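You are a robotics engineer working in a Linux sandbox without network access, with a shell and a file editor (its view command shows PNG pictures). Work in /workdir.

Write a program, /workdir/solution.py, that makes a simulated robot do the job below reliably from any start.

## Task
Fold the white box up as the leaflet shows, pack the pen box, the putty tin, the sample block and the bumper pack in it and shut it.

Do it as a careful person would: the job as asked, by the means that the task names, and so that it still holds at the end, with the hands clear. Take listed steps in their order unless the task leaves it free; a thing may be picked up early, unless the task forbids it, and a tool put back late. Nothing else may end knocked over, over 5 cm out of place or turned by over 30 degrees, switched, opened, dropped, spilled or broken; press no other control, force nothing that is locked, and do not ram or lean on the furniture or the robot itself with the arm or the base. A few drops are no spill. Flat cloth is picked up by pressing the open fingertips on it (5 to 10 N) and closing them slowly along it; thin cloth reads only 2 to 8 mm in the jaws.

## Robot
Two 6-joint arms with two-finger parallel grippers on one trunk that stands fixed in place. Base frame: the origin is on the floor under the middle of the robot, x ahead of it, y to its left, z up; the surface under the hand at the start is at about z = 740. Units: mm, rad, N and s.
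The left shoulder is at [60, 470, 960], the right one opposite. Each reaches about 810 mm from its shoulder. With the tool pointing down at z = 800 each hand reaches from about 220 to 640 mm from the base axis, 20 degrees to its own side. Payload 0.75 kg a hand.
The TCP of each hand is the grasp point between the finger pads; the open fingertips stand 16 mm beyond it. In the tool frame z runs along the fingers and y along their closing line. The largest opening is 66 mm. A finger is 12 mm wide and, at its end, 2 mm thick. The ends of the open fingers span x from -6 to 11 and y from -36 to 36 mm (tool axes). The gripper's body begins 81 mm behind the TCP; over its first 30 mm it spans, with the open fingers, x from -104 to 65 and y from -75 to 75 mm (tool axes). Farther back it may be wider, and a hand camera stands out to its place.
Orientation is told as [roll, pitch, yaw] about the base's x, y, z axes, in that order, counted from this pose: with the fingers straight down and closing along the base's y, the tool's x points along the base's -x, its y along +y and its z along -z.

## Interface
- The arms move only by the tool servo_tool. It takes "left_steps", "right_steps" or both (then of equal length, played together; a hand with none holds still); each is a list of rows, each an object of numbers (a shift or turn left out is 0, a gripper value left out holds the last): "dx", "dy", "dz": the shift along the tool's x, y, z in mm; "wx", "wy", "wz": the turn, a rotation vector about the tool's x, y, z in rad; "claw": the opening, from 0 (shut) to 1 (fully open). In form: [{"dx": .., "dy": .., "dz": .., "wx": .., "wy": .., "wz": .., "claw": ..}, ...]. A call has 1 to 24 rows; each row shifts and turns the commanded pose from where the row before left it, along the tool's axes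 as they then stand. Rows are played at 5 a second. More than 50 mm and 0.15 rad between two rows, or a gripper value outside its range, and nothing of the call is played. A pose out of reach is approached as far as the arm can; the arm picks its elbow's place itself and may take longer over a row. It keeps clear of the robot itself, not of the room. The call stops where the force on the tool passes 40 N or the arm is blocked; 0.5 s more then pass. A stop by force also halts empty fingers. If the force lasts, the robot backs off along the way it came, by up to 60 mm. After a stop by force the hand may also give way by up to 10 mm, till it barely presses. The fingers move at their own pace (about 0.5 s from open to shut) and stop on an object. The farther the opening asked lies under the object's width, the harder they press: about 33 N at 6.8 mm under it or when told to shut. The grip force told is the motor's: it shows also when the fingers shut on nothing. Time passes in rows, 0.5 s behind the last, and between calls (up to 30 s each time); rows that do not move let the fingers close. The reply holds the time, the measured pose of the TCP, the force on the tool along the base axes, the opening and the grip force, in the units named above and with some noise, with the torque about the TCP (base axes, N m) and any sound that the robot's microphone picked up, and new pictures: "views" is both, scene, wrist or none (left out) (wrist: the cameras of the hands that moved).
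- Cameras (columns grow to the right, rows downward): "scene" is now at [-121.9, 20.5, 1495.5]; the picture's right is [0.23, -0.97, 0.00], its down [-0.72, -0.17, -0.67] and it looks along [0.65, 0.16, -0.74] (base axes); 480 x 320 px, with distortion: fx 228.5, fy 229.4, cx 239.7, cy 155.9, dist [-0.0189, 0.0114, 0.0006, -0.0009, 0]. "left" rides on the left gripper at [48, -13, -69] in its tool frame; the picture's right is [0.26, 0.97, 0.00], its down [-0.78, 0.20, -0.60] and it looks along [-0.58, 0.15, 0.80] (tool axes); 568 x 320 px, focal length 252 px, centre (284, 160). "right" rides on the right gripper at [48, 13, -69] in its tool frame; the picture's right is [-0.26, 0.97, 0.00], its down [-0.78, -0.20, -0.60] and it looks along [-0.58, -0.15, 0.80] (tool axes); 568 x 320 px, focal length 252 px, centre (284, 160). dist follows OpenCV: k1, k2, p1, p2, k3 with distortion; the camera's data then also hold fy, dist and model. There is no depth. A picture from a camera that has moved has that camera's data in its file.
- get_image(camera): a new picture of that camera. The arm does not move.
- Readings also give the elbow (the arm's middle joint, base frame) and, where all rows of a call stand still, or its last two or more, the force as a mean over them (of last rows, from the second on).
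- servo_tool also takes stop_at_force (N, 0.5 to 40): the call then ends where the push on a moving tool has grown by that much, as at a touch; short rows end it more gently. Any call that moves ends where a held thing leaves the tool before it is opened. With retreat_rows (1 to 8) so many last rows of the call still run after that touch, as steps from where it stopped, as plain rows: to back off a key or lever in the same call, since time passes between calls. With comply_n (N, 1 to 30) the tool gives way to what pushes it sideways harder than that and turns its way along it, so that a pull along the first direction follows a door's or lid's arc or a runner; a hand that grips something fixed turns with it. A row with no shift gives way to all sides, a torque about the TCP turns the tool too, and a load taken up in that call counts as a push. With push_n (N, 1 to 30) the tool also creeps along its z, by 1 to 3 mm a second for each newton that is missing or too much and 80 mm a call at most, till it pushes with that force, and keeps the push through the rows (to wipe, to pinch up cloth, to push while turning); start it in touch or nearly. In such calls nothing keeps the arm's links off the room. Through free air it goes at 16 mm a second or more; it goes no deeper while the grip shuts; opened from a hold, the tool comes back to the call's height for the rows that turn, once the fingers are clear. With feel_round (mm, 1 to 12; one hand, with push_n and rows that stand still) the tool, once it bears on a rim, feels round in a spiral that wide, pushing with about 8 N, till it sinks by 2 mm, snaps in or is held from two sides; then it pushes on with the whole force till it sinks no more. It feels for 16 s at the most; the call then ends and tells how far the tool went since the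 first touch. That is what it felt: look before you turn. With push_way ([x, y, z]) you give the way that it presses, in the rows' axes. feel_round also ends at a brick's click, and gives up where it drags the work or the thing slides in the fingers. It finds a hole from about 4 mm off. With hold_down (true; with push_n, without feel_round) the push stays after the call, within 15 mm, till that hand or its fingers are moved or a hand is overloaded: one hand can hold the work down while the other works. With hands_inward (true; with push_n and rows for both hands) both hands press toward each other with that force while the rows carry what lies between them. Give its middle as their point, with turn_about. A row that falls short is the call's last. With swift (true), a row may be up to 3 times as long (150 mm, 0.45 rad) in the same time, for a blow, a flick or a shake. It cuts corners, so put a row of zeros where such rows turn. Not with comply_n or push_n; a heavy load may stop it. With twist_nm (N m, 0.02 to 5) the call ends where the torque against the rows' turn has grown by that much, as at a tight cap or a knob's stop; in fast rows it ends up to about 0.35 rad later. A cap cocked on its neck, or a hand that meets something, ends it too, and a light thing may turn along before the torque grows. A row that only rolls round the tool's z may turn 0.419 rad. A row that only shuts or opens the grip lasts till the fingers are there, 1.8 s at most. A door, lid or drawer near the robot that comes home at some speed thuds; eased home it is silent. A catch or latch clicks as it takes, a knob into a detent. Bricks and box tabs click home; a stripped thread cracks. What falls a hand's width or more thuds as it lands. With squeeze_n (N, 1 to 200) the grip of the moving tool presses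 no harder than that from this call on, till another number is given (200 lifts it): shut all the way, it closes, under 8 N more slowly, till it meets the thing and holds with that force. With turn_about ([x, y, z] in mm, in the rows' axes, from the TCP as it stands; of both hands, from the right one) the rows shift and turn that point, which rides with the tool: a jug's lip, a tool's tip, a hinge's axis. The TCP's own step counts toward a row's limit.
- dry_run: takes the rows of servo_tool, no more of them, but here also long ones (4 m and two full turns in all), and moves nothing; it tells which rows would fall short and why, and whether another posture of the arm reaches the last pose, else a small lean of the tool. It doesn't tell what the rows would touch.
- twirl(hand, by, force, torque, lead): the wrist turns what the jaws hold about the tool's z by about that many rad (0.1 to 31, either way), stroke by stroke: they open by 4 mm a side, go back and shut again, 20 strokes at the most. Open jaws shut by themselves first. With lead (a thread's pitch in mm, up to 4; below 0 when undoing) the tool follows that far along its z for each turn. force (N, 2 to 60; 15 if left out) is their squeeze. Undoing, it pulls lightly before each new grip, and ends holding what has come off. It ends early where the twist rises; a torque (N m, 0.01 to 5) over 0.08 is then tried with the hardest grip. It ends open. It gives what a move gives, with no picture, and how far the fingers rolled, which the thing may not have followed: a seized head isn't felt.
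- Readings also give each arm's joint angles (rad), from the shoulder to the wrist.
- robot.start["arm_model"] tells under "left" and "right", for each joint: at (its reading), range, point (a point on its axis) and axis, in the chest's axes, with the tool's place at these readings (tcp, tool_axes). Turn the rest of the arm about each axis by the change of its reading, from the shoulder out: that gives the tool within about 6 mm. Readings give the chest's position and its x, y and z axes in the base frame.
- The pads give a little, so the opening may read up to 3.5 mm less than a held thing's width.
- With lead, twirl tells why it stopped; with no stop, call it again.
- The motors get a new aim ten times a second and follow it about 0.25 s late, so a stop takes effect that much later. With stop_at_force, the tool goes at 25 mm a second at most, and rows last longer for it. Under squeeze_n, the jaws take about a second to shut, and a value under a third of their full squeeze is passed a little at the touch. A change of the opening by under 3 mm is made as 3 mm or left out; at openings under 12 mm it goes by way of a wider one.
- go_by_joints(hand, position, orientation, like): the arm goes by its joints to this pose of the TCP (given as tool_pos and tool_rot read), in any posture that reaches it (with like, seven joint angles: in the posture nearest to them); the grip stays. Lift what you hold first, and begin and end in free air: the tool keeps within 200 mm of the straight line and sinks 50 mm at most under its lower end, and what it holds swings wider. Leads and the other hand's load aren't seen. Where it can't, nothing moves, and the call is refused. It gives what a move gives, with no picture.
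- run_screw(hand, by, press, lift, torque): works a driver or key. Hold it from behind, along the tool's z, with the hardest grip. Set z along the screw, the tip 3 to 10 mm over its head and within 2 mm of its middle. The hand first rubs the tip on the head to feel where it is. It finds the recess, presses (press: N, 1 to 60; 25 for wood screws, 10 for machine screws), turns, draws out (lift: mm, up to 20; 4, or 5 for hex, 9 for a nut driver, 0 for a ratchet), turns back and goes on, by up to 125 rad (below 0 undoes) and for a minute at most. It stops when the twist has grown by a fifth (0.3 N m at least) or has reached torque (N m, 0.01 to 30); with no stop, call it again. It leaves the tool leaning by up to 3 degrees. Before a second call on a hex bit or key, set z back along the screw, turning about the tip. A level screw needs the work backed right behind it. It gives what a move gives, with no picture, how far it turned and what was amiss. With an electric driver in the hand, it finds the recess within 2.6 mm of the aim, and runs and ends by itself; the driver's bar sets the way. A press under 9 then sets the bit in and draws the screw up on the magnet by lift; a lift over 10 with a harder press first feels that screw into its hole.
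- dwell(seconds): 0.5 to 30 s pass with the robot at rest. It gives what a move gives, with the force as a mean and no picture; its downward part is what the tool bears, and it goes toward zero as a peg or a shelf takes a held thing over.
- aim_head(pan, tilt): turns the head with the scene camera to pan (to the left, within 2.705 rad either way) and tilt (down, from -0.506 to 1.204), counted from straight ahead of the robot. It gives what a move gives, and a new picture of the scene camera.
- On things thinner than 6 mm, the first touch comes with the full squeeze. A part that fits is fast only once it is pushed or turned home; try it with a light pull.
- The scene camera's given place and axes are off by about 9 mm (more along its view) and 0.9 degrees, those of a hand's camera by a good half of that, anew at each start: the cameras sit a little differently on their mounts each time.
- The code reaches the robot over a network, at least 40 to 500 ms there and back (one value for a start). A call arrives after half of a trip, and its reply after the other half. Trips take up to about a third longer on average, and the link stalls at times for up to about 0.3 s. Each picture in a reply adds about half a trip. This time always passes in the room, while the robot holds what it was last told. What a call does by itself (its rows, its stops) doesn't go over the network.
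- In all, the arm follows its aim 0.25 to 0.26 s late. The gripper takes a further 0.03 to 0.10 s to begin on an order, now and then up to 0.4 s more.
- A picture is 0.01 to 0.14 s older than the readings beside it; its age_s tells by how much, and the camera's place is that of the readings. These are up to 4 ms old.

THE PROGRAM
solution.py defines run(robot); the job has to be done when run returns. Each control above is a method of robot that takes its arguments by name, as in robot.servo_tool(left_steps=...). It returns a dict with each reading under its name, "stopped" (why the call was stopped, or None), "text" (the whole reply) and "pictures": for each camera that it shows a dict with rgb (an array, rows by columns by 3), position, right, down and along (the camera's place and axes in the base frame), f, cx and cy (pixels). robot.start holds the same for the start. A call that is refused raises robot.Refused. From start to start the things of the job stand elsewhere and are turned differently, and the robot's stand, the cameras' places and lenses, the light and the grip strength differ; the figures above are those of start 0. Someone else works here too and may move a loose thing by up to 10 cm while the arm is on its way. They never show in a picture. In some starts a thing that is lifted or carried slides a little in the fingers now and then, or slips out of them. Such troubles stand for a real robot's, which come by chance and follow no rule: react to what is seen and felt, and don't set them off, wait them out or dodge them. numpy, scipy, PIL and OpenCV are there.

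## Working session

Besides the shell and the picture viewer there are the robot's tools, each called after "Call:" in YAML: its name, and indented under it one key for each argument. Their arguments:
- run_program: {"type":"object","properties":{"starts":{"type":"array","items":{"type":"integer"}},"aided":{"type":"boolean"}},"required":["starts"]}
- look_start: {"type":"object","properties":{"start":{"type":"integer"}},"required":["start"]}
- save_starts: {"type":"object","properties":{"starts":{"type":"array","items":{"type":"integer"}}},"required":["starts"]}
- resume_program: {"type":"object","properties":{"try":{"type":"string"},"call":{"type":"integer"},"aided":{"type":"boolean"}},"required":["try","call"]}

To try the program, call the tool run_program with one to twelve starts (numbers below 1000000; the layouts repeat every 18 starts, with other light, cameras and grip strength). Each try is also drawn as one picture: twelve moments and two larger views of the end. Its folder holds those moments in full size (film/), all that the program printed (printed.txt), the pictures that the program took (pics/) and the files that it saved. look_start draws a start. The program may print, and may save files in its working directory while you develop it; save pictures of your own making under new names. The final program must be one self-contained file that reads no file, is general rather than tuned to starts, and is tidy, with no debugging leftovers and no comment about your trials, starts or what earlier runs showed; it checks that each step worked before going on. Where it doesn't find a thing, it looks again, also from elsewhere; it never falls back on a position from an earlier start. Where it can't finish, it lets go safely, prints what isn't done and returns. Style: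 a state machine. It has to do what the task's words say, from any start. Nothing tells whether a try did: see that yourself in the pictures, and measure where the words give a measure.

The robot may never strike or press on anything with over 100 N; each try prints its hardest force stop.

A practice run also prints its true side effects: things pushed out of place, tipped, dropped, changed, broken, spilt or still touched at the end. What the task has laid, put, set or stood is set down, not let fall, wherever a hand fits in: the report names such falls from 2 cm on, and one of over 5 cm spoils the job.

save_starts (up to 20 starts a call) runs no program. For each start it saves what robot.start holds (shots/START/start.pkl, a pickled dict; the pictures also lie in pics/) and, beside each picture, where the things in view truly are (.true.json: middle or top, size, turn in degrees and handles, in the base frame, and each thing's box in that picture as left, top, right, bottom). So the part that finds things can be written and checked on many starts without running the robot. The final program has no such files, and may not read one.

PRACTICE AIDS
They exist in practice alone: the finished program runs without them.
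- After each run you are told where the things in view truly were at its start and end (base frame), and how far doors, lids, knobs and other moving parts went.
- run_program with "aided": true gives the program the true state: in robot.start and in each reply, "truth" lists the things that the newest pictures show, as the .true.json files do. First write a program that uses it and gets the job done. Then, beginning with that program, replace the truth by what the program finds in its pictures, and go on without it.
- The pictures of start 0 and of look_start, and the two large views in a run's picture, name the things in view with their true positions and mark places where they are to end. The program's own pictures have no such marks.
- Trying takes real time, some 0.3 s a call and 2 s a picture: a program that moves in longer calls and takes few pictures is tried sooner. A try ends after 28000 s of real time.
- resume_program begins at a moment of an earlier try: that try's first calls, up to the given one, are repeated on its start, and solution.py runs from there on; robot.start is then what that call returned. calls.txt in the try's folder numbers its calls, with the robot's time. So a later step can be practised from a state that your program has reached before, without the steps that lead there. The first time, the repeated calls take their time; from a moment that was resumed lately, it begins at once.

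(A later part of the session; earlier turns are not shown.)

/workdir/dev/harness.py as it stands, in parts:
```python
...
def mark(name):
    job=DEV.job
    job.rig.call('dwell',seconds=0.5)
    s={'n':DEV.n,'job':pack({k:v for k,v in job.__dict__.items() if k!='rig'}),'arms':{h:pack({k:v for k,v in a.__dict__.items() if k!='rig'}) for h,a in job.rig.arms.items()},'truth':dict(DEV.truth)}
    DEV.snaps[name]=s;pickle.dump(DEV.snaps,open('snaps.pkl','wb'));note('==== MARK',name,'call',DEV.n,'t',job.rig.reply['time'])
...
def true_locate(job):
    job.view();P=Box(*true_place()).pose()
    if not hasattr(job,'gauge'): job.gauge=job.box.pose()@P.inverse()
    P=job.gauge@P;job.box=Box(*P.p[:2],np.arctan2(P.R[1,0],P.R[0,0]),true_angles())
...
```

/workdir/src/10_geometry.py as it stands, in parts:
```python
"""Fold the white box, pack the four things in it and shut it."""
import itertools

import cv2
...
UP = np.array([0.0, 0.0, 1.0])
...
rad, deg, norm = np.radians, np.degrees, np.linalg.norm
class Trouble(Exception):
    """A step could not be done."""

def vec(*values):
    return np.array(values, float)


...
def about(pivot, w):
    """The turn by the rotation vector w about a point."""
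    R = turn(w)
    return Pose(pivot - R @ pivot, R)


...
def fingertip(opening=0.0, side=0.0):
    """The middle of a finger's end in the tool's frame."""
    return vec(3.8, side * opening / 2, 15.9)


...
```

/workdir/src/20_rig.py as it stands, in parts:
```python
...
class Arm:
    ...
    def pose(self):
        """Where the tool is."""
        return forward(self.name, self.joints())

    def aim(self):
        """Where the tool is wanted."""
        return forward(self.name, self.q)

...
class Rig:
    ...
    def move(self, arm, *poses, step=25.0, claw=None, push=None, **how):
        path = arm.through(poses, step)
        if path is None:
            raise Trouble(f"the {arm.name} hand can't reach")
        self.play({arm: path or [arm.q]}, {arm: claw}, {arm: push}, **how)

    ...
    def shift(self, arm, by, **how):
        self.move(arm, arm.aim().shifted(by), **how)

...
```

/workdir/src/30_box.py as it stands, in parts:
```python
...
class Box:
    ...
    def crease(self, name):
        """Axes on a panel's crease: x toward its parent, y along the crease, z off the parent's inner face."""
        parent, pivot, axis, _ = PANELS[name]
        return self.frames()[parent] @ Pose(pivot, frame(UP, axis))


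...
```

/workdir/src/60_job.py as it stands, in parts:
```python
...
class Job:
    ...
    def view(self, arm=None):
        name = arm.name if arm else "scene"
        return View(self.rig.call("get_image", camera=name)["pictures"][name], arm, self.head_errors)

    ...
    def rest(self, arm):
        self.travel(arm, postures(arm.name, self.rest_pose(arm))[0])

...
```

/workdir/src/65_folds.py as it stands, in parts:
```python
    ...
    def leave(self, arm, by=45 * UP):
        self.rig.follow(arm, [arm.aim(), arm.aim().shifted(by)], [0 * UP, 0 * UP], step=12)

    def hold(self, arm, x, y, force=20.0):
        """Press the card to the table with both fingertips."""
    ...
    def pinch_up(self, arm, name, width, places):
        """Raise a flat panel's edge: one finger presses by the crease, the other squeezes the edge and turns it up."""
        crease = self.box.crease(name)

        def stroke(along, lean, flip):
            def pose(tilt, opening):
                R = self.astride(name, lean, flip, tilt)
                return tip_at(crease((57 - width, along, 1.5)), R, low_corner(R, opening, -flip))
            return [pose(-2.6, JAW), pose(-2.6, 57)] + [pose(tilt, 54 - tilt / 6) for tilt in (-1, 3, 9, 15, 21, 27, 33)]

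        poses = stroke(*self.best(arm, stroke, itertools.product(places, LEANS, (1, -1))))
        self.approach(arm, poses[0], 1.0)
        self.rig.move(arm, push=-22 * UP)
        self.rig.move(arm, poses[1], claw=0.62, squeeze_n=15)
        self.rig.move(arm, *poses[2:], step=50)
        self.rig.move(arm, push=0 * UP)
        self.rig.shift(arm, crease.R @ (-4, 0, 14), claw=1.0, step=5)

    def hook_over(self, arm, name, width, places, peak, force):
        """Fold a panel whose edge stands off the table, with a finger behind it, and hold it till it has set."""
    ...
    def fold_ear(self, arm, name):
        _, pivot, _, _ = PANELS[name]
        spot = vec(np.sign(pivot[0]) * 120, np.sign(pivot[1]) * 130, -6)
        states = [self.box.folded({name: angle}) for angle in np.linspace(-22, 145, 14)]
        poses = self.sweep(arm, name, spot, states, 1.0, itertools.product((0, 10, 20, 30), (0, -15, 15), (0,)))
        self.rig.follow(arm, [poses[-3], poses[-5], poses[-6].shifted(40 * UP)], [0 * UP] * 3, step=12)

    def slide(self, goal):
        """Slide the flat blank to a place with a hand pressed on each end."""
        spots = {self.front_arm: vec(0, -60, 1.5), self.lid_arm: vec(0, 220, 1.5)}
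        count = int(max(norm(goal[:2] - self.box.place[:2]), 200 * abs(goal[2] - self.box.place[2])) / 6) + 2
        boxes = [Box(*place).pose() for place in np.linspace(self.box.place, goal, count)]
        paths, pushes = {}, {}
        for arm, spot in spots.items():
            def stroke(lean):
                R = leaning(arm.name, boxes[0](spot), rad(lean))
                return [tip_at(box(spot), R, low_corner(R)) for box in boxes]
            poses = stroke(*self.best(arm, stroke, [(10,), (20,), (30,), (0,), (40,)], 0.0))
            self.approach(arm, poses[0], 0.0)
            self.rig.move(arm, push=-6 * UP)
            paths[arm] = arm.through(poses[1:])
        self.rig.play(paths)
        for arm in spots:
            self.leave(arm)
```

```bash
cd /workdir && cat src/40_vision.py; cat dev/build.py dev/harness.py dev/e.py dev/last.sh dev/show.py
```

```text
# ---------------------------------------------------------------- seeing

ARM_ERRORS = vec(.012, .012, .012, .035, .02, .05, .005, .008, 5, 4, 5, .007, .007, .007)
HEAD_ERRORS = vec(6, 6, 9, .012, .012, .012)


def camera_mount(hand):
    s = -SIDE[hand]
    return Pose((47.9, 12.8 * s, -69), frame(vec(-0.5767, -0.1527 * s, 0.8025), vec(-0.7759, -0.2052 * s, -0.5966)))


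def nudge(errors):
    return Pose(errors[:3], turn(errors[3:]))


class View:
    """A picture with its camera; arm is None for the scene camera."""

    def __init__(self, picture, arm, head_errors):
        self.arm, self.rgb = arm, np.asarray(picture["rgb"], np.uint8)
        self.focal = vec(picture["f"], picture.get("fy", picture["f"]))
        self.centre = vec(picture["cx"], picture["cy"]) - 0.5
        self.dist = picture.get("dist")
        self.given = Pose(picture["position"], frame(np.array(picture["along"]), np.array(picture["down"])))
        if arm:
            self.q, self.opening = arm.read_joints(), max(arm.opening(), 0.0)
        self.camera = self.true_camera(arm.errors if arm else head_errors)
        smooth = cv2.GaussianBlur(self.rgb.astype(np.float32), (0, 0), 0.8 if arm else 0.5)
        self.blue, self.value = np.ascontiguousarray(smooth[..., 2]), smooth.max(2)
        self.paleness = smooth[..., 2] / (smooth[..., 0] + 1)
        self.bright = np.percentile(self.value, 95)
        size = 5 if arm else 2
        dark = cv2.morphologyEx(np.uint8(self.value < (0.33 if arm else 0.5) * self.bright), cv2.MORPH_OPEN,
                                np.ones((size + 1, size + 1)))
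        self.hidden = cv2.dilate(dark, np.ones((2 * size + 1, 2 * size + 1)))

    def true_mount(self, errors):
        return camera_mount(self.arm.name) @ nudge(errors[8:])

    def true_camera(self, errors):
        if not self.arm:
            return self.given @ nudge(errors)
        return forward(self.arm.name, self.q + self.arm.offsets(self.q, errors)) @ self.true_mount(errors)

    def project(self, points, camera=None):
        local = (camera or self.camera).back(points)
        xy = local[..., :2] / np.maximum(local[..., 2:], 1.0)
        if self.dist is not None:
            k1, k2, p1, p2 = self.dist[:4]
            r2 = np.minimum((xy ** 2).sum(-1, keepdims=True), 4.0)
            xy = (xy * (1 + k1 * r2 + k2 * r2 ** 2) + 2 * xy.prod(-1, keepdims=True) * (p1, p2)
                  + (r2 + 2 * xy ** 2) * (p2, p1))
        return xy * self.focal + self.centre


def sample(image, pixels, outside=0):
    pixels = np.clip(pixels, -1e4, 1e4).astype(np.float32)
    flat = pixels.ndim == 2
    pixels = pixels[None] if flat else pixels
    found = cv2.remap(image, pixels[..., 0], pixels[..., 1], cv2.INTER_LINEAR, borderValue=outside)
    return found[0] if flat else found


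def find_steps(image, hidden, pixels, normals, reach, least):
    """Along each normal, where the picture darkens most: whether there is such a step, and its pixel."""
    offsets = np.arange(-reach - 2, reach + 3)
    lines = pixels[:, None] + normals[:, None] * offsets[:, None]
    profile = sample(image, lines)
    blind = sample(hidden, lines, 255) > 0
    blind = blind[:, :-2] | blind[:, 2:]
    fall = profile[:, :-2] - profile[:, 2:]
    k = np.argmax((fall * ~blind * (1 - 0.3 * (offsets[1:-1] / reach) ** 2))[:, 1:-1], 1) + 1
    rows = np.arange(len(k))
    a, b, c = fall[rows, k - 1], fall[rows, k], fall[rows, k + 1]
    shift = offsets[k + 1] + np.clip(0.5 * (a - c) / (a - 2 * b + c - 1e-6), -1, 1)
    found = (b > least) & (b >= a) & (b >= c) & ~blind[rows, k] & ~blind[:, reach + 1]
    return found, pixels + normals * shift[:, None]


def solve(blocks, x, prior, spread, scale, rounds=3):
    """Robust Gauss-Newton. Each block is (indices of the unknowns that it depends on, function of x)."""
    x = x.copy()
    for _ in range(rounds):
        H, g = np.diag(spread ** -2.0), (x - prior) / spread ** 2
        for indices, misses in blocks:
            r = misses(x)
            if not len(r):
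                continue
            J = np.empty((len(r), len(indices)))
            for column, i in enumerate(indices):
                moved = x.copy()
                moved[i] += spread[i] * 1e-3
                J[:, column] = (misses(moved) - r) / (spread[i] * 1e-3)
            weight = 0.15 / (scale ** 2 + r ** 2)
            H[np.ix_(indices, indices)] += J.T @ (J * weight[:, None])
            g[indices] += J.T @ (r * weight)
        x -= np.linalg.solve(H, g)
    return x, np.sqrt(np.diag(np.linalg.inv(H)))


def table_map(view, height, cell):
    """The picture laid out on a level plane, with each cell's place."""
    x, y = np.meshgrid(np.arange(0, 900, cell), np.arange(-750, 750, cell), indexing="ij")
    places = np.dstack([x, y, np.full(x.shape, height)]).astype(float)
    return sample(view.rgb, view.project(places)).astype(np.float32), places


def find_blank(view):
    """The flat blank in a picture of the scene, or None."""
    cell = 5
    colour, places = table_map(view, CARD, cell)
    paleness = colour[..., 2] / (colour[..., 0] + 1)
    middle = (abs(places[..., 0] - 450) < 220) & (abs(places[..., 1]) < 420)
    white_level = np.percentile(colour[middle, 2], 95)
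    lit = colour[..., 0] > 0.6 * white_level
    split = cv2.threshold(np.uint8(np.clip(paleness[middle & lit] * 200, 0, 255)), 0, 1, cv2.THRESH_OTSU)[0] / 200
    white = np.float32((paleness > split) & (colour[..., 2] > 0.78 * white_level))
    wood = np.float32(lit & (paleness <= split))
    half, best = 70, (0.0, None)
    pad = lambda image: np.pad(image, half)
    for yaw in rad(np.arange(-180, 180, 3)):
        shape = np.zeros((2 * half + 1, 2 * half + 1), np.float32)
        for _, _, _, outline in PANELS.values():
            corners = ((outline - (0, 85, 0)) @ rot_z(yaw).T)[:, 1::-1] / cell + half
            cv2.fillConvexPoly(shape, np.int32(corners * 16), 1.0, shift=4)
        border = cv2.dilate(shape, np.ones((7, 7))) - shape
        score = (cv2.matchTemplate(pad(white - 2 * wood), shape, cv2.TM_CCORR)
                 - 2 * cv2.matchTemplate(pad(white), border, cv2.TM_CCORR)) / shape.sum()
        at = np.unravel_index(score.argmax(), score.shape)
        if score[at] > best[0]:
            best = (score[at], Box(*(places[at] - rot_z(yaw) @ (0, 85, 0))[:2], yaw))
    return best[1] if best[0] > 0.35 else None


def edge_pixels(view, frames, camera=None):
    """The cut edges in a picture: pixels, outward normals, and how many pixels a millimetre of card covers."""
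    pixels = view.project(placed(frames), camera)
    normals = unit(view.project(placed(frames, EDGE_POINT + EDGE_ALONG), camera) - pixels)[:, ::-1] * (1, -1)
    outward = view.project(placed(frames, EDGE_POINT + np.cross(EDGE_ALONG, UP)), camera) - pixels
    gain = (outward * normals).sum(1)
    return pixels, normals * np.sign(gain)[:, None], abs(gain)


def finger_edges(hand, opening):
    """Points on the fingers' outline as the hand's camera sees it, and the outline's direction there."""
    corners = np.array([(17.25, 18.22, -25), (8.85, 0.66, 15.9), (8.85, -0.11, 15.9), (-1.31, -0.11, 15.9),
                        (-15.5, 3.7, -25)]) + (0, opening / 2, 0)
    points, along = [], []
    for s in (1, -1):
        for a, b, count in [(0, 1, 14), (2, 3, 6), (3, 4, 14)][:3 if opening > 40 else 1]:
            a, b = corners[a] * (1, s, 1), corners[b] * (1, s, 1)
            points += list(np.linspace(a, b, count + 2)[1:-1])
            along += [s * unit(b - a)] * count
    return np.array(points), np.array(along)


def calibrate(views, arms, box):
    """Fit the arms' and the cameras' errors and the flat blank's place to pictures of the blank and the fingers.

    Returns the scene camera's errors and the median miss in pixels."""
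    spread = np.concatenate([(30, 30, 0.1), HEAD_ERRORS] + [ARM_ERRORS] * len(arms))
    prior = np.concatenate([box.place, np.zeros(len(spread) - 3)])
    share = {None: np.arange(3, 9), **{arm: 9 + 14 * i + np.arange(14) for i, arm in enumerate(arms)}}

    def blank_block(view, x, reach):
        own = share[view.arm]
        camera, frames = view.true_camera(x[own]), Box(*x[:3]).frames()
        pixels, normals, gain = edge_pixels(view, frames, camera)
        found, seen = find_steps(view.blue, view.hidden, pixels, normals, reach, 0.08 * view.bright)
        found &= (gain * EDGE_FREE > 4) & (camera.back(placed(frames))[:, 2] > 20)
        flat, normals, seen = EDGE_POINT[found] + 0.8 * UP, normals[found], seen[found]
        return np.r_[0:3, own], lambda x: (
            (view.project(Box(*x[:3]).pose()(flat), view.true_camera(x[own])) - seen) * normals).sum(1)

    def finger_block(view, x, reach):
        own = share[view.arm]
        points, along = finger_edges(view.arm.name, view.opening)
        pixels = view.project(points, view.true_mount(x[own]))
        normals = unit(view.project(points + along, view.true_mount(x[own])) - pixels)[:, ::-1] * (1, -1)
        shade = np.minimum(view.value, (0.45 if reach > 4 else 1.0) * view.bright).astype(np.float32)
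        found, seen = find_steps(shade, np.zeros_like(view.hidden), pixels, normals, reach, 0.08 * view.bright)
        points, normals, seen = points[found], normals[found], seen[found]
        return own[8:], lambda x: 0.5 * ((view.project(points, view.true_mount(x[own])) - seen) * normals).sum(1)

    x = prior.copy()
    for reach in (6, 4, 3):
        x, _ = solve([blank_block(view, x, reach) for view in views if not view.arm], x, prior, spread, reach / 4)
    for reach in (40, 32, 24, 16, 10, 6, 4):
        blanks = [blank_block(view, x, reach if view.arm else 3) for view in views]
        fingers = [finger_block(view, x, reach) for view in views if view.arm]
        x, _ = solve(blanks + fingers, x, prior, spread, reach / 6)
    box.place = x[:3]
    for arm in arms:
        arm.errors = x[share[arm]]
        arm.q = arm.joints()
    worst = max(np.median(abs(np.concatenate([misses(x) for view, (_, misses) in zip(views, blanks)
                                              if view.arm is arm] + [[99.0]]))) for arm in arms)
    return x[3:9], worst
# usage: build.py experiment.py [run_dir mark]
import sys,glob,pickle,base64
s=''.join(open(f).read() for f in sorted(glob.glob('/workdir/src/*.py')))
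snap=None
if len(sys.argv)>2:
    d=glob.glob('/workdir/runs/'+sys.argv[2]+'*')[0]
    m=pickle.load(open(d+'/snaps.pkl','rb'))[sys.argv[3]];snap=base64.b64encode(pickle.dumps(m));print('resume',d,'call',m['n'])
if len(sys.argv)>1: s+=open('/workdir/dev/harness.py').read()+f'\nSNAP={snap!r}\n'+open(sys.argv[1]).read()
compile(s,'solution.py','exec');open('/workdir/solution.py','w').write(s)


# ---- development harness
import pickle, base64, time, traceback
np.set_printoptions(precision=1,suppress=True,linewidth=200,legacy='1.25')
LOG=open('log.txt','w')
def note(*a): print(*a,file=LOG,flush=True)
TRUE={'left side':'side-','right side':'side+','left front ear':'front ear-','right front ear':'front ear+','left back ear':'back ear-','right back ear':'back ear+','front wall':'front','wall top':'rim','inner wall':'inner','back wall':'back','lid':'lid','left lid wing':'wing-','right lid wing':'wing+','lid flap':'flap'}
SHORT=lambda n:n.replace('front ear','fe').replace('back ear','be').replace('side','s').replace('wing','w')
class DEV: n=0; truth={}; fresh=set(); job=None; snaps={}; views=[]; said=''; quiet=False; rec=[]; tip={}
def tsum():
    d=DEV.truth
    s=' '.join(f"{SHORT(v)}={d['white box '+k]['now']:.0f}" for k,v in TRUE.items() if 'white box '+k in DEV.fresh and abs(d['white box '+k]['now'])>1.4)
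    b=d.get('white box')
    s=('[%.0f %.0f %.0f y%.0f t%.0f] '%(*b['centre'],b['yaw'],b['tilt']) if b else '')+s
    if s==DEV.said: return ''
    DEV.said=s; return s
def true_angles(): return {v:DEV.truth['white box '+k]['now'] for k,v in TRUE.items() if 'white box '+k in DEV.truth}
def pack(v):
    if isinstance(v,Arm): return ('@arm',v.name)
    if isinstance(v,dict): return {pack(k):pack(x) for k,x in v.items()}
    if isinstance(v,list): return [pack(x) for x in v]
    if isinstance(v,np.ndarray): return v.copy()
    if type(v).__name__ in('Pose','Box','Thing','Room'): return ('@obj',type(v).__name__,pack(v.__dict__))
    return v
def unpack(v,job):
    if isinstance(v,tuple) and len(v) and isinstance(v[0],str) and v[0]=='@arm': return job.rig.arms[v[1]]
    if isinstance(v,tuple) and len(v) and isinstance(v[0],str) and v[0]=='@obj':
        c=globals()[v[1]];o=c.__new__(c);o.__dict__.update(unpack(v[2],job));return o
    if isinstance(v,dict): return {unpack(k,job):unpack(x,job) for k,x in v.items()}
    if isinstance(v,list): return [unpack(x,job) for x in v]
    return v
def mark(name):
    job=DEV.job
    job.rig.call('dwell',seconds=0.5)
    s={'n':DEV.n,'job':pack({k:v for k,v in job.__dict__.items() if k!='rig'}),'arms':{h:pack({k:v for k,v in a.__dict__.items() if k!='rig'}) for h,a in job.rig.arms.items()},'truth':dict(DEV.truth)}
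    DEV.snaps[name]=s;pickle.dump(DEV.snaps,open('snaps.pkl','wb'));note('==== MARK',name,'call',DEV.n,'t',job.rig.reply['time'])
_call=Rig.call
def _logged(self,control,**kw):
    r=_call(self,control,**kw);DEV.n+=1
    if 'truth' in r:
        DEV.fresh={t['name'] for t in r['truth']};DEV.truth.update({t['name']:t for t in r['truth']})
    for h,a in self.arms.items():
        if h+'_steps' in kw: DEV.rec.append((DEV.n,h,nearest_posture(h,a.told,a.q),a.read_joints(),a.force(),np.array(r[h+'_wrist_torque']),a.q.copy(),a.joints(),a.lead.copy()))
    if DEV.quiet and not r['stopped']: return r
    extra=[l for l in r['text'].split('\n') if (l.split(':')[0] not in r or 'sound' in l or 'hear' in l) and 'mean' not in l]
    s=''
    for h,a in self.arms.items():
        if h+'_steps' in kw:
            m,w=a.pose(),a.aim();B=DEV.job.box.pose() if DEV.job.box else Pose()
            s+=f" {h[0].upper()}{len(kw[h+'_steps'])} {B.back(m(DEV.tip.get(h,fingertip()))).round(1)} e{((m(fingertip())-w(fingertip()))@B.R).round(1)} F{(a.force()@B.R).round().astype(int)} o{a.opening():.1f} g{r[h+'_grasp_force']:.0f}"
            if abs(a.joints()-a.q).max()>.15: s+=f' POSTURE{a.joints()} {a.q}'
    t=tsum()
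    if s or t or extra: note(DEV.n,' '.join((s or control).split()),r['stopped'] or '',extra or '',t)
    return r
Rig.call=_logged
_view=Job.view
def _seen(self,arm=None):
    v=_view(self,arm)
    DEV.views.append({'n':DEV.n,'arm':arm and arm.name,'png':cv2.imencode('.png',v.rgb)[1],'cam':{'f':v.focal[0],'fy':v.focal[1],'cx':v.centre[0]+.5,'cy':v.centre[1]+.5,'dist':v.dist,'position':v.given.p,'along':v.given.R[:,2],'down':v.given.R[:,1]},'reply':{k:x for k,x in self.rig.reply.items() if k not in('pictures','truth','text')},'errors':{h:a.errors.copy() for h,a in self.rig.arms.items()},'head':self.head_errors.copy(),'box':pack(self.box),'truth':{k:DEV.truth[k] for k in DEV.fresh}})
    return v
Job.view=_seen
def true_place():
    A=[];Bp=[]
    for k,v in TRUE.items():
        t=DEV.truth.get('white box '+k)
        if t and 'white box '+k in DEV.fresh:
            A.append(Box(0,0,0,true_angles()).crease(v).p[:2]);Bp.append(t['pivot'][:2])
    b=DEV.truth['white box'];c=np.array(b['centre'][:2])
    if len(A)<4: return vec(*c,rad(b['yaw']))
    A=np.array(A+[(0,0)]);Bp=np.array(Bp+[c]);a,b=A-A.mean(0),Bp-Bp.mean(0)
    yaw=np.arctan2((a[:,0]*b[:,1]-a[:,1]*b[:,0]).sum(),(a*b).sum())
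    return vec(*(Bp.mean(0)-rot_z(yaw)[:2,:2]@A.mean(0)),yaw)
def true_locate(job):
    job.view();P=Box(*true_place()).pose()
    if not hasattr(job,'gauge'): job.gauge=job.box.pose()@P.inverse()
    P=job.gauge@P;job.box=Box(*P.p[:2],np.arctan2(P.R[1,0],P.R[0,0]),true_angles())
def run(robot):
    job=DEV.job=Job(robot)
    s=SNAP and pickle.loads(base64.b64decode(SNAP))
    if s and robot.start.get('time',1)>0:
        job.__dict__.update(unpack(s['job'],job));DEV.n=s['n'];DEV.truth=s['truth']
        for h,a in job.rig.arms.items(): a.drive=s['arms'][h]['q'];a.__dict__.update(unpack(s['arms'][h],job))
    try: experiment(job)
    except Exception: note(traceback.format_exc()[-900:])
    pickle.dump(DEV.views,open('views.pkl','wb'));pickle.dump(DEV.rec,open('rec.pkl','wb'))
def experiment(job):
    rig,L,R=job.rig,job.left,job.right;job.front_arm,job.lid_arm=R,L
    true_locate(job)
    job.slide(vec(420,-50,0));true_locate(job);mark('placed')
    job.hold(L,0,55);true_locate(job)
    for n,s in (('side-',1),('side+',-1)):
        job.pinch_up(R,n,49.5,(-40*s,-60*s));true_locate(job)
        if job.box.angles[n]<4: return
        job.hook_over(R,n,49.5,(-40*s,-60*s),120,3.5);true_locate(job)
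    mark('sides')
    for n in ('front ear-','front ear+'):
        job.fold_ear(R,n);true_locate(job);job.view(R)
    mark('ears')
    job.pinch_up(R,'inner',45.3,(0,));true_locate(job);job.view(R)
    mark('edge')
ls -d /workdir/runs/* | tail -1
# usage: show.py run(prefix or -) cols scale n1 n2 ... (call numbers; none = all)
from load import *
def rundir(a): return sorted(glob.glob('/workdir/runs/'+('' if a=='-' else a)+'*'))[-1 if a=='-' else 0]
def getviews(a): return pickle.load(open(rundir(a)+'/views.pkl','rb'))
def mkview(d):
    rig=Rig(FakeRobot(d['reply']))
    for h,a in rig.arms.items(): a.errors=d['errors'][h];a.q=a.joints()
    v=View({**d['cam'],'rgb':cv2.imdecode(d['png'],1)},d['arm'] and rig.arms[d['arm']],d['head']);v.rig=rig;return v
def mkbox(d): b=d['box'][2];return Box(*b['place'],b['angles'])
def crop(v,d,im,k=1):
    if d['arm']: return np.ascontiguousarray(im[::-1,::-1])
    u=v.project(mkbox(d).pose()([0,50,50])).astype(int) if d['box'] else (240,160)
    x,y=np.clip(u[0]-95,0,290),np.clip(u[1]-60,0,210)
    return cv2.resize(im[y*k:(y+107)*k,x*k:(x+190)*k],(568,320),interpolation=cv2.INTER_CUBIC)
if __name__=='__main__':
    ns=list(map(int,sys.argv[4:]));ims=[]
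    for d in getviews(sys.argv[1]):
        if ns and (d['n'] not in ns if ns[0]>0 else d['n']<-ns[0]): continue
        v=mkview(d);im=crop(v,d,v.rgb[...,::-1]);cv2.putText(im,f"{d['n']} {d['arm'] or ''}",(5,20),0,.7,(0,255,255),2);ims.append(im)
    grid(ims,int(sys.argv[2]),scale=float(sys.argv[3]))
```

```bash
cd /workdir && ls runs | tail -5 && cat $(dev/last.sh)/log.txt | tail -30 && cat dev/load.py && ls $(dev/last.sh) $(dev/last.sh)/film && ls pics
```

```text
023_start3
024_start3
025_start3
026_start3
027_start3
53 L5 [-24.3 189.4 47.1] e[-1.7 -1. -0.2] F[-1 0 -3] o0.0 g19   [441 -41 742 y2 t0] 
==== MARK placed call 55 t 134.1
best left 1.0 (35, 38)
56 L11 [ 0.1 51.9 64.6] e[-0. 0.9 0.1] F[-3 2 2] o66.0 g0   
57 L8 [-1.5 50.8 4.7] e[-1.7 -0.2 0.1] F[-3 3 4] o66.0 g0   [441 -41 741 y2 t0] 
58 L4 [-0.7 50.6 4.2] e[-0.9 -0.4 -0.4] F[ 4 -4 18] o65.8 g0   
best right 1.0 (-40, 20, -1)
60 R23 [-117.6 -34.6 26.6] e[-0.6 0.7 -0.1] F[ 2 3 -1] o65.8 g0   
61 R4 [-118.1 -36.1 2.6] e[-1.1 -0.8 0.9] F[-3 -4 5] o65.5 g0   
62 R4 [-117.9 -36. 2.2] e[-0.9 -0.7 0.5] F[ 4 2 22] o65.4 g0   
63 R1 [-113.4 -36.3 2.1] e[-0.8 -1. 0.1] F[-3 -2 23] o52.1 g14   [440 -41 741 y2 t0] 
64 R7 [-109.8 -34.3 17.1] e[-6.4 1. 0.9] F[-14 -12 32] o45.8 g14   [441 -41 741 y2 t0] s-=34
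65 R4 [-101.2 -34.8 19.9] e[2.2 0.5 3.8] F[ 1 1 -1] o40.3 g0 stopped in row 4 (right hand): the held thing left the tool; the commanded pose is now the measured one  [441 -41 741 y2 t0] s-=14
Traceback (most recent call last):
  File "solution.py", line 1047, in run
    try: experiment(job)
         ~~~~~~~~~~^^^^^
  File "solution.py", line 1058, in experiment
    job.pinch_up(R,n,49.5,(-40*s,-60*s));true_locate(job)
    ~~~~~~~~~~~~^^^^^^^^^^^^^^^^^^^^^^^^
  File "solution.py", line 903, in pinch_up
    self.rig.move(arm, push=0 * UP)
    ~~~~~~~~~~~~~^^^^^^^^^^^^^^^^^^
  File "solution.py", line 313, in move
    self.play({arm: path or [arm.q]}, {arm: claw}, {arm: push}, **how)
    ~~~~~~~~~^^^^^^^^^^^^^^^^^^^^^^^^^^^^^^^^^^^^^^^^^^^^^^^^^^^^^^^^^
  File "solution.py", line 307, in play
    raise Trouble(stopped)
<run_path>.Trouble: stopped in row 4 (right hand): the held thing left the tool; the commanded pose is now the measured one

import glob,sys,pickle
sys.path.insert(0,'/workdir/dev')
for _f in sorted(glob.glob('/workdir/src/*.py')): exec(compile(open(_f).read(),_f,'exec'))
from plot import panel,grid
np.set_printoptions(precision=1,suppress=True,linewidth=200,legacy='1.25')
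class FakeRobot:
    def __init__(s,start): s.start=start
/workdir/runs/027_start3:
calls.txt
film
film.png
log.txt
pics
printed.txt
rec.pkl
snaps.pkl
solution.py
views.pkl

/workdir/runs/027_start3/film:
00_108s.png
01_111s.png
02_118s.png
03_118s.png
04_125s.png
05_132s.png
06_133s.png
07_140s.png
08_142s.png
09_142s.png
10_151s.png
11_157s.png
a.png
all.png
b.png
```

View /workdir/runs/027_start3/film.png

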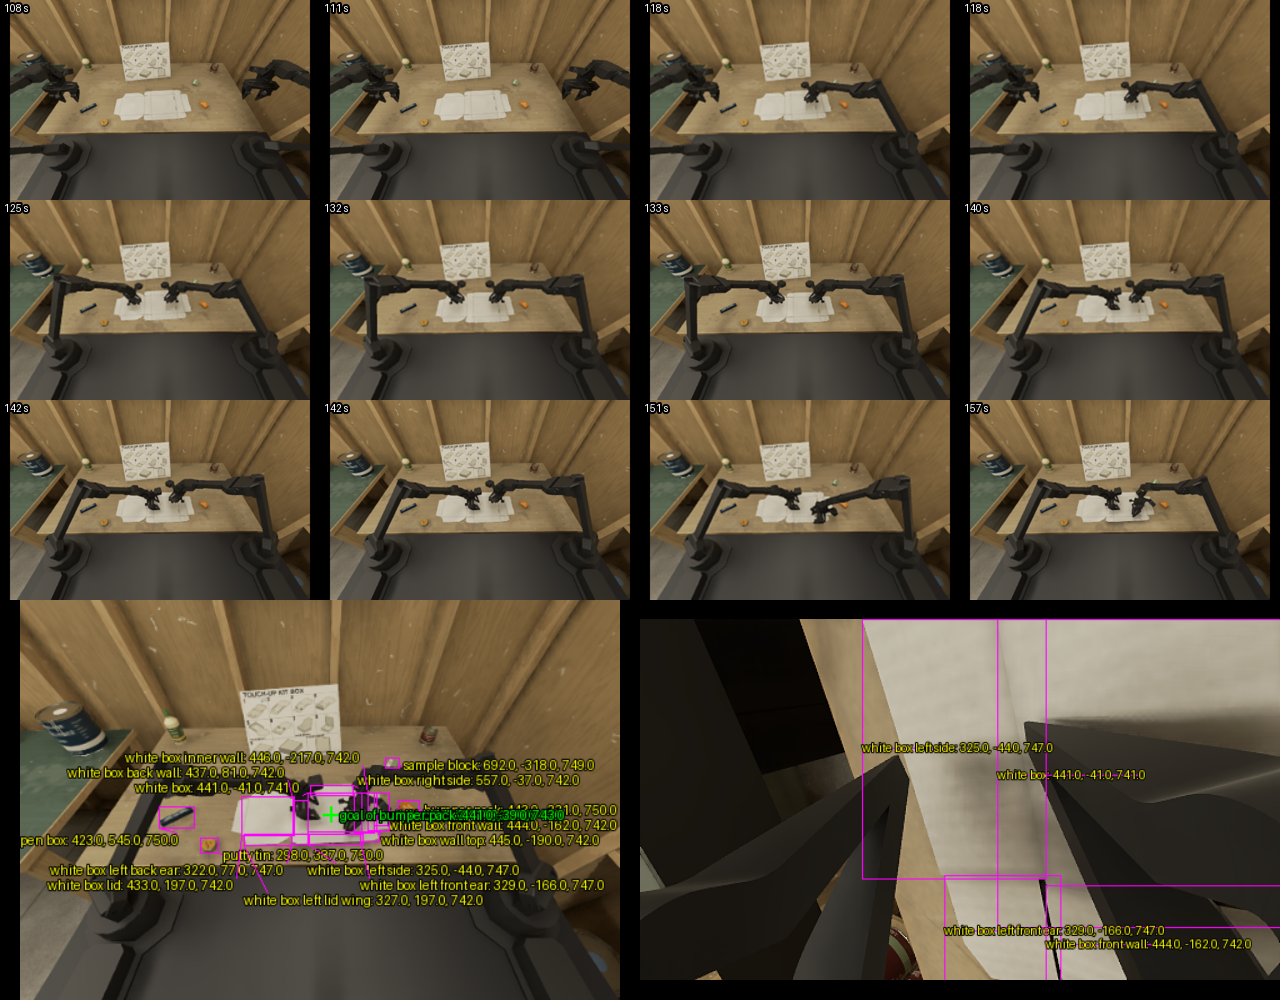

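```bash
cd /workdir && head -14 $(dev/last.sh)/log.txt
```

```text
44 get_image   [463 -21 741 y3 t0] 
best right 1.0 (10,)
45 R21 [ 3.1 -56.5 26.1] e[-0.6 0.3 -1.2] F[-4 -4 1] o0.0 g19   
46 R4 [ 2.7 -55.3 2.7] e[-1. 1.5 0.3] F[1 0 3] o0.0 g19   
47 R1 [ 3. -55. 2.8] e[-0.7 1.8 0.4] F[ 3 2 10] o0.0 g19   
best left 1.0 (10,)
48 L16 [ 2.9 216. 27.5] e[-0.9 -0.9 0.1] F[-3 2 2] o0.0 g20   
49 L4 [ 2.1 216.7 2.1] e[-1.7 -0.2 -0.3] F[0 0 2] o0.0 g20   
50 L1 [ 2.1 216.7 1.6] e[-1.7 -0.2 -0.8] F[ 2 0 12] o0.0 g20   
51 L8 [-21. 195.2 2.1] e[ 1.7 4.8 -0.2] F[3 0 1] o0.0 g19 R8 [-38.2 -84.1 2.7] e[ 1. -1.3 0.3] F[5 3 2] o0.0 g19   [442 -40 742 y2 t0] 
52 R5 [-38.7 -83.3 46.3] e[ 0.5 -0.5 -1. ] F[ 0 0 -1] o0.0 g19   [441 -41 741 y2 t0] 
53 L5 [-24.3 189.4 47.1] e[-1.7 -1. -0.2] F[-1 0 -3] o0.0 g19   [441 -41 742 y2 t0] 
==== MARK placed call 55 t 134.1
best left 1.0 (35, 38)
```

```bash
cd /workdir && python3 - <<'E'
import re
p='src/65_folds.py';s=open(p).read()
s=s.replace("self.rig.move(arm, push=-6 * UP)","self.rig.move(arm, push=-16 * UP)")
s=s.replace("""        self.rig.move(arm, push=0 * UP)
        self.rig.shift(arm, crease.R @ (-4, 0, 14), claw=1.0, step=5)""","""        self.rig.move(arm, push=0 * UP, claw=0.85)
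        self.rig.shift(arm, crease.R @ (-4, 0, 14), claw=1.0, step=5)""")
open(p,'w').write(s)
E
python3 dev/build.py dev/e.py 017 cal
```

```text
resume /workdir/runs/017_start3 call 43
```

Call:
resume_program:
  try: "017_start3"
  call: 43
  aided: true

```text
start 3: the program ran to its end; ended at 158 s after 22 calls; force stops 1, the hardest at 48 N; side effects: kit box is still touched; picture: runs/028_start3/film.png
truly, at the start (base frame, mm): white box middle [463.0, -21.0, 741.0], turned 3.0 degrees; pen box middle [423.0, 545.0, 750.0], turned 126.0 degrees; white box inside top [463.0, -20.0, 743.0], turned 3.0 degrees; putty tin middle [298.0, 387.0, 750.0], turned 30.0 degrees; sample block middle [692.0, -318.0, 749.0], turned 151.0 degrees; bumper pack middle [443.0, -331.0, 750.0], turned -142.0 degrees; white box left front ear middle [354.0, -150.0, 741.0], turned to -0.0 degrees (shut 90.0, open 0.0); white box left side middle [347.0, -28.0, 741.0], turned to 0.0 degrees (shut 90.0, open 0.0); white box front wall middle [470.0, -142.0, 741.0], turned to -0.0 degrees (shut 90.0, open 0.0); white box wall top middle [471.0, -170.0, 741.0], turned to -0.0 degrees (shut 90.0, open 0.0); white box inner wall middle [473.0, -198.0, 741.0], turned to 0.0 degrees (shut 90.0, open 0.0); white box left lid wing middle [343.0, 213.0, 741.0], turned to 0.0 degrees (shut 90.0, open 0.0); white box left back ear middle [340.0, 93.0, 741.0], turned to 0.0 degrees (shut 90.0, open 0.0); white box lid middle [449.0, 216.0, 741.0], turned to 0.0 degrees (shut 90.0, open 0.0); white box back wall middle [456.0, 100.0, 741.0], turned to -0.0 degrees (shut 90.0, open 0.0); white box right front ear middle [586.0, -137.0, 741.0], turned to -0.0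 degrees (shut 90.0, open 0.0)
truly, at the end (base frame, mm): white box middle [440.0, -38.0, 741.0], turned 2.0 degrees; pen box middle [423.0, 545.0, 750.0], turned 126.0 degrees; white box inside top [440.0, -37.0, 743.0], turned 2.0 degrees; putty tin middle [298.0, 387.0, 750.0], turned 30.0 degrees; sample block middle [692.0, -318.0, 749.0], turned 151.0 degrees; bumper pack middle [443.0, -331.0, 750.0], turned -142.0 degrees; white box left side middle [324.0, -42.0, 747.0], turned to 13.3 degrees (shut 90.0, open 0.0); white box back wall middle [435.0, 83.0, 742.0], turned to 0.0 degrees (shut 90.0, open 0.0); white box left front ear middle [329.0, -165.0, 747.0], turned to 0.0 degrees (shut 90.0, open 0.0); white box left back ear middle [320.0, 78.0, 747.0], turned to 0.0 degrees (shut 90.0, open 0.0); white box right side middle [556.0, -34.0, 742.0], turned to 0.0 degrees (shut 90.0, open 0.0); white box front wall middle [444.0, -160.0, 742.0], turned to 0.0 degrees (shut 90.0, open 0.0); white box wall top middle [445.0, -187.0, 742.0], turned to -0.0 degrees (shut 90.0, open 0.0); white box inner wall middle [446.0, -215.0, 742.0], turned to -0.0 degrees (shut 90.0, open 0.0); white box lid middle [431.0, 199.0, 742.0], turned to -0.0 degrees (shut 90.0, open 0.0); white box left lid wing middle [325.0, 198.0, 742.0], turned to 0.1 degrees (shut 90.0, open 0.0)
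truly, parts that move: white box left front ear turns from 90 (shut) to 0 (open) degrees: -0 at the start, -0 to -0 on the way, 0 at the end; white box left side turns from 90 (shut) to 0 (open) degrees: 0 at the start, 0 to 35.5 on the way, 13.3 at the end; white box front wall turns from 90 (shut) to 0 (open) degrees: -0 at the start, -0 to -0 on the way, 0 at the end; white box wall top turns from 90 (shut) to 0 (open) degrees: -0 at the start, -0 to -0 on the way, -0 at the end; white box inner wall turns from 90 (shut) to 0 (open) degrees: 0 at the start, 0 to 0 on the way, -0 at the end; white box left lid wing turns from 90 (shut) to 0 (open) degrees: 0 at the start, 0 to 0.1 on the way, 0.1 at the end; white box left back ear turns from 90 (shut) to 0 (open) degrees: 0 at the start, 0 to 0 on the way, 0 at the end; white box lid turns from 90 (shut) to 0 (open) degrees: 0 at the start, 0 to 0 on the way, -0 at the end
```

```bash
cd /workdir && cat $(dev/last.sh)/log.txt
```

```text
44 get_image   [463 -21 741 y3 t0] 
best right 1.0 (10,)
45 R21 [ 3.1 -56.5 26.1] e[-0.6 0.3 -1.2] F[-4 -4 1] o0.0 g19   
46 R4 [ 2.5 -55.5 2.2] e[-1.2 1.3 -0.2] F[0 0 3] o0.0 g19   
47 R3 [ 2.5 -55.5 2.2] e[-1.2 1.3 -0.2] F[ 4 3 17] o0.0 g19   
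best left 1.0 (10,)
48 L16 [ 2.7 216.1 27.5] e[-1.1 -0.8 0.2] F[-3 2 2] o0.0 g20   
49 L4 [ 3. 215.8 2.7] e[-0.9 -1.2 0.3] F[1 0 0] o0.0 g19   
50 L3 [ 2.6 215.9 2.2] e[-1.2 -1. -0.1] F[ 6 -3 15] o0.0 g20   
51 L8 [-17.3 203. 2.2] e[ 5.3 12.6 -0.2] F[4 2 7] o0.0 g19 R8 [-39.4 -85.4 1.8] e[-0.2 -2.6 -0.5] F[6 5 7] o0.0 g19   [441 -37 741 y2 t0] 
52 R7 [-38.9 -82.8 47.2] e[ 0.3 0. -0.2] F[ 0 0 -3] o0.0 g19   [440 -37 742 y2 t0] 
53 L7 [-23.2 190.1 46.1] e[-0.6 -0.3 -1.3] F[ 0 0 -2] o0.0 g20   [440 -39 742 y2 t0] 
==== MARK placed call 55 t 135.6
best left 1.0 (35, 38)
56 L11 [-0.4 51.4 65. ] e[-0.5 0.4 0.4] F[-2 4 2] o66.0 g0   
57 L8 [-0.8 51.1 4.8] e[-1. 0. 0.3] F[-3 5 3] o66.0 g0   
58 L4 [-0.8 50.7 4. ] e[-0.9 -0.4 -0.6] F[ 5 -2 22] o65.6 g0   [440 -39 741 y2 t0] 
best right 1.0 (-40, 20, -1)
60 R23 [-117.9 -35. 27. ] e[-0.8 0.3 0.3] F[ 2 1 -2] o65.8 g0   
61 R4 [-118.2 -36.7 2.3] e[-1.2 -1.4 0.6] F[-2 -6 7] o65.9 g1   
62 R4 [-117.7 -35.9 2.6] e[-0.6 -0.6 0.9] F[ 2 1 26] o65.2 g0   
63 R1 [-113.4 -36.1 2. ] e[-0.9 -0.8 0.1] F[-2 -2 22] o52.0 g13   [439 -39 741 y2 t0] 
64 R7 [-109.1 -35.1 17. ] e[-5.7 0.2 0.9] F[-12 -11 32] o47.0 g12   [440 -38 741 y2 t0] s-=36
65 R4 [-110.6 -33.7 18.9] e[-7.2 1.6 2.8] F[1 1 0] o50.2 g0 stopped in row 2 (right hand): the force on the tool passed its limit at 48 N (the readings are from after the stop); the commanded pose is now the measured one  [440 -38 741 y2 t0] s-=13
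Traceback (most recent call last):
  File "solution.py", line 1047, in run
    try: experiment(job)
         ~~~~~~~~~~^^^^^
  File "solution.py", line 1058, in experiment
    job.pinch_up(R,n,49.5,(-40*s,-60*s));true_locate(job)
    ~~~~~~~~~~~~^^^^^^^^^^^^^^^^^^^^^^^^
  File "solution.py", line 903, in pinch_up
    self.rig.move(arm, push=0 * UP, claw=0.85)
    ~~~~~~~~~~~~~^^^^^^^^^^^^^^^^^^^^^^^^^^^^^
  File "solution.py", line 313, in move
    self.play({arm: path or [arm.q]}, {arm: claw}, {arm: push}, **how)
    ~~~~~~~~~^^^^^^^^^^^^^^^^^^^^^^^^^^^^^^^^^^^^^^^^^^^^^^^^^^^^^^^^^
  File "solution.py", line 307, in play
    raise Trouble(stopped)
<run_path>.Trouble: stopped in row 2 (right hand): the force on the tool passed its limit at 48 N (the readings are from after the stop); the commanded pose is now the measured one
```

```bash
cd /workdir && python3 - <<'E'
p='src/65_folds.py';s=open(p).read()
s=s.replace("""        self.rig.move(arm, push=-22 * UP)
        self.rig.move(arm, poses[1], claw=0.62, squeeze_n=15)
        self.rig.move(arm, *poses[2:], step=50)
        self.rig.move(arm, push=0 * UP, claw=0.85)
        self.rig.shift(arm, crease.R @ (-4, 0, 14), claw=1.0, step=5)""","""        self.rig.move(arm, push=-20 * UP)
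        with contextlib.suppress(Stopped):
            self.rig.move(arm, poses[1], claw=0.62, squeeze_n=15)
            self.rig.move(arm, *poses[2:], step=50, push=-16 * UP)
            self.rig.move(arm, push=0 * UP)
        self.rig.shift(arm, crease.R @ (-6, 0, 16), claw=[0.62, 0.62, 1.0], step=5)""")
open(p,'w').write(s)
p='src/10_geometry.py';s=open(p).read()
s=s.replace("import itertools\n","import contextlib\nimport itertools\n")
s=s.replace('''def vec(*values):''','''class Stopped(Trouble):
    """The robot ended a move early."""


def vec(*values):''')
open(p,'w').write(s)
p='src/20_rig.py';s=open(p).read()
s=s.replace("raise Trouble(stopped)","raise Stopped(stopped)")
open(p,'w').write(s)
p='dev/harness.py';s=open(p).read()
s=s.replace("r['stopped'] or '',extra","(r['stopped'] or '')[:85],extra")
open(p,'w').write(s)
E
cat > dev/e.py <<'E'
def experiment(job):
    rig,L,R=job.rig,job.left,job.right;job.front_arm,job.lid_arm=R,L
    true_locate(job)
    job.hold(R,0,60,10)
    B=job.box.pose()
    for d in ((-25,0,0),(-25,0,0),(0,-25,0),(0,-25,0),(0,25,0)):
        rig.shift(R,vec(*d),step=5);job.view()
    p=R.aim();c=p(fingertip())
    for a in (15,-3):
        rig.move(R,about(c,vec(0,0,rad(a)))@p,step=8);job.view()
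    job.leave(R);true_locate(job);job.rest(R);mark('placed')
    job.hold(L,0,55);true_locate(job)
    for n,s in (('side-',1),('side+',-1)):
        job.pinch_up(R,n,49.5,(-40*s,-60*s));true_locate(job)
        if job.box.angles[n]<4: return
        job.hook_over(R,n,49.5,(-40*s,-60*s),120,3.5);true_locate(job)
    mark('sides')
    for n in ('front ear-','front ear+'):
        job.fold_ear(R,n);true_locate(job);job.view(R)
    mark('ears')
    job.pinch_up(R,'inner',45.3,(0,));true_locate(job);job.view(R)
    mark('edge')
E
python3 dev/build.py dev/e.py 017 cal
```

```text
resume /workdir/runs/017_start3 call 43
```

Call:
resume_program:
  try: "017_start3"
  call: 43
  aided: true

```text
start 3: the program ran to its end; ended at 221 s after 50 calls; force stops 0; side effects: kit box is still touched; picture: runs/029_start3/film.png
truly, at the start (base frame, mm): white box middle [463.0, -21.0, 741.0], turned 3.0 degrees; pen box middle [423.0, 545.0, 750.0], turned 126.0 degrees; white box inside top [463.0, -20.0, 743.0], turned 3.0 degrees; putty tin middle [298.0, 387.0, 750.0], turned 30.0 degrees; sample block middle [692.0, -318.0, 749.0], turned 151.0 degrees; bumper pack middle [443.0, -331.0, 750.0], turned -142.0 degrees; white box left front ear middle [354.0, -150.0, 741.0], turned to -0.0 degrees (shut 90.0, open 0.0); white box left side middle [347.0, -28.0, 741.0], turned to 0.0 degrees (shut 90.0, open 0.0); white box front wall middle [470.0, -142.0, 741.0], turned to -0.0 degrees (shut 90.0, open 0.0); white box wall top middle [471.0, -170.0, 741.0], turned to -0.0 degrees (shut 90.0, open 0.0); white box inner wall middle [473.0, -198.0, 741.0], turned to 0.0 degrees (shut 90.0, open 0.0); white box left lid wing middle [343.0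, 213.0, 741.0], turned to 0.0 degrees (shut 90.0, open 0.0); white box left back ear middle [340.0, 93.0, 741.0], turned to 0.0 degrees (shut 90.0, open 0.0); white box lid middle [449.0, 216.0, 741.0], turned to 0.0 degrees (shut 90.0, open 0.0); white box back wall middle [456.0, 100.0, 741.0], turned to -0.0 degrees (shut 90.0, open 0.0); white box right front ear middle [586.0, -137.0, 741.0], turned to -0.0 degrees (shut 90.0, open 0.0)
truly, at the end (base frame, mm): white box middle [420.0, -44.0, 741.0], turned 1.0 degrees; pen box middle [423.0, 545.0, 750.0], turned 126.0 degrees; white box inside top [420.0, -43.0, 743.0], turned 1.0 degrees; putty tin middle [298.0, 387.0, 750.0], turned 30.0 degrees; sample block middle [692.0, -318.0, 749.0], turned 151.0 degrees; bumper pack middle [443.0, -331.0, 750.0], turned -142.0 degrees; white box right front ear middle [539.0, -164.0, 742.0], turned to 0.1 degrees (shut 90.0, open 0.0); white box back wall middle [417.0, 77.0, 742.0], turned to 0.1 degrees (shut 90.0, open 0.0); white box right side middle [536.0, -42.0, 742.0], turned to 0.2 degrees (shut 90.0, open 0.0); white box left side middle [320.0, -47.0, 765.0], turned to 70.1 degrees (shut 90.0, open 0.0); white box left back ear middle [317.0, 74.0, 765.0], turned to 0.8 degrees (shut 90.0, open 0.0); white box front wall middle [423.0, -166.0, 742.0], turned to 0.4 degrees (shut 90.0, open 0.0); white box wall top middle [424.0, -194.0, 742.0], turned to -0.4 degrees (shut 90.0, open 0.0); white box inner wall middle [424.0, -221.0, 742.0], turned to -0.3 degrees (shut 90.0, open 0.0); white box lid middle [414.0, 193.0, 742.0], turned to -0.1 degrees (shut 90.0, open 0.0); white box left front ear middle [323.0, -169.0, 764.0], turned to -0.4 degrees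 (shut 90.0, open 0.0)
truly, parts that move: white box left front ear turns from 90 (shut) to 0 (open) degrees: -0 at the start, -0.4 to -0 on the way, -0.4 at the end; white box left side turns from 90 (shut) to 0 (open) degrees: 0 at the start, 0 to 120.2 on the way, 70.1 at the end; white box front wall turns from 90 (shut) to 0 (open) degrees: -0 at the start, -0 to 0.4 on the way, 0.4 at the end; white box wall top turns from 90 (shut) to 0 (open) degrees: -0 at the start, -0.4 to -0 on the way, -0.4 at the end; white box inner wall turns from 90 (shut) to 0 (open) degrees: 0 at the start, -0.3 to 0 on the way, -0.3 at the end; white box left lid wing turns from 90 (shut) to 0 (open) degrees: 0 at the start, 0 to 0 on the way, 0 at the end; white box left back ear turns from 90 (shut) to 0 (open) degrees: 0 at the start, 0 to 0.9 on the way, 0.8 at the end; white box lid turns from 90 (shut) to 0 (open) degrees: 0 at the start, -0.3 to 0 on the way, -0.1 at the end
```

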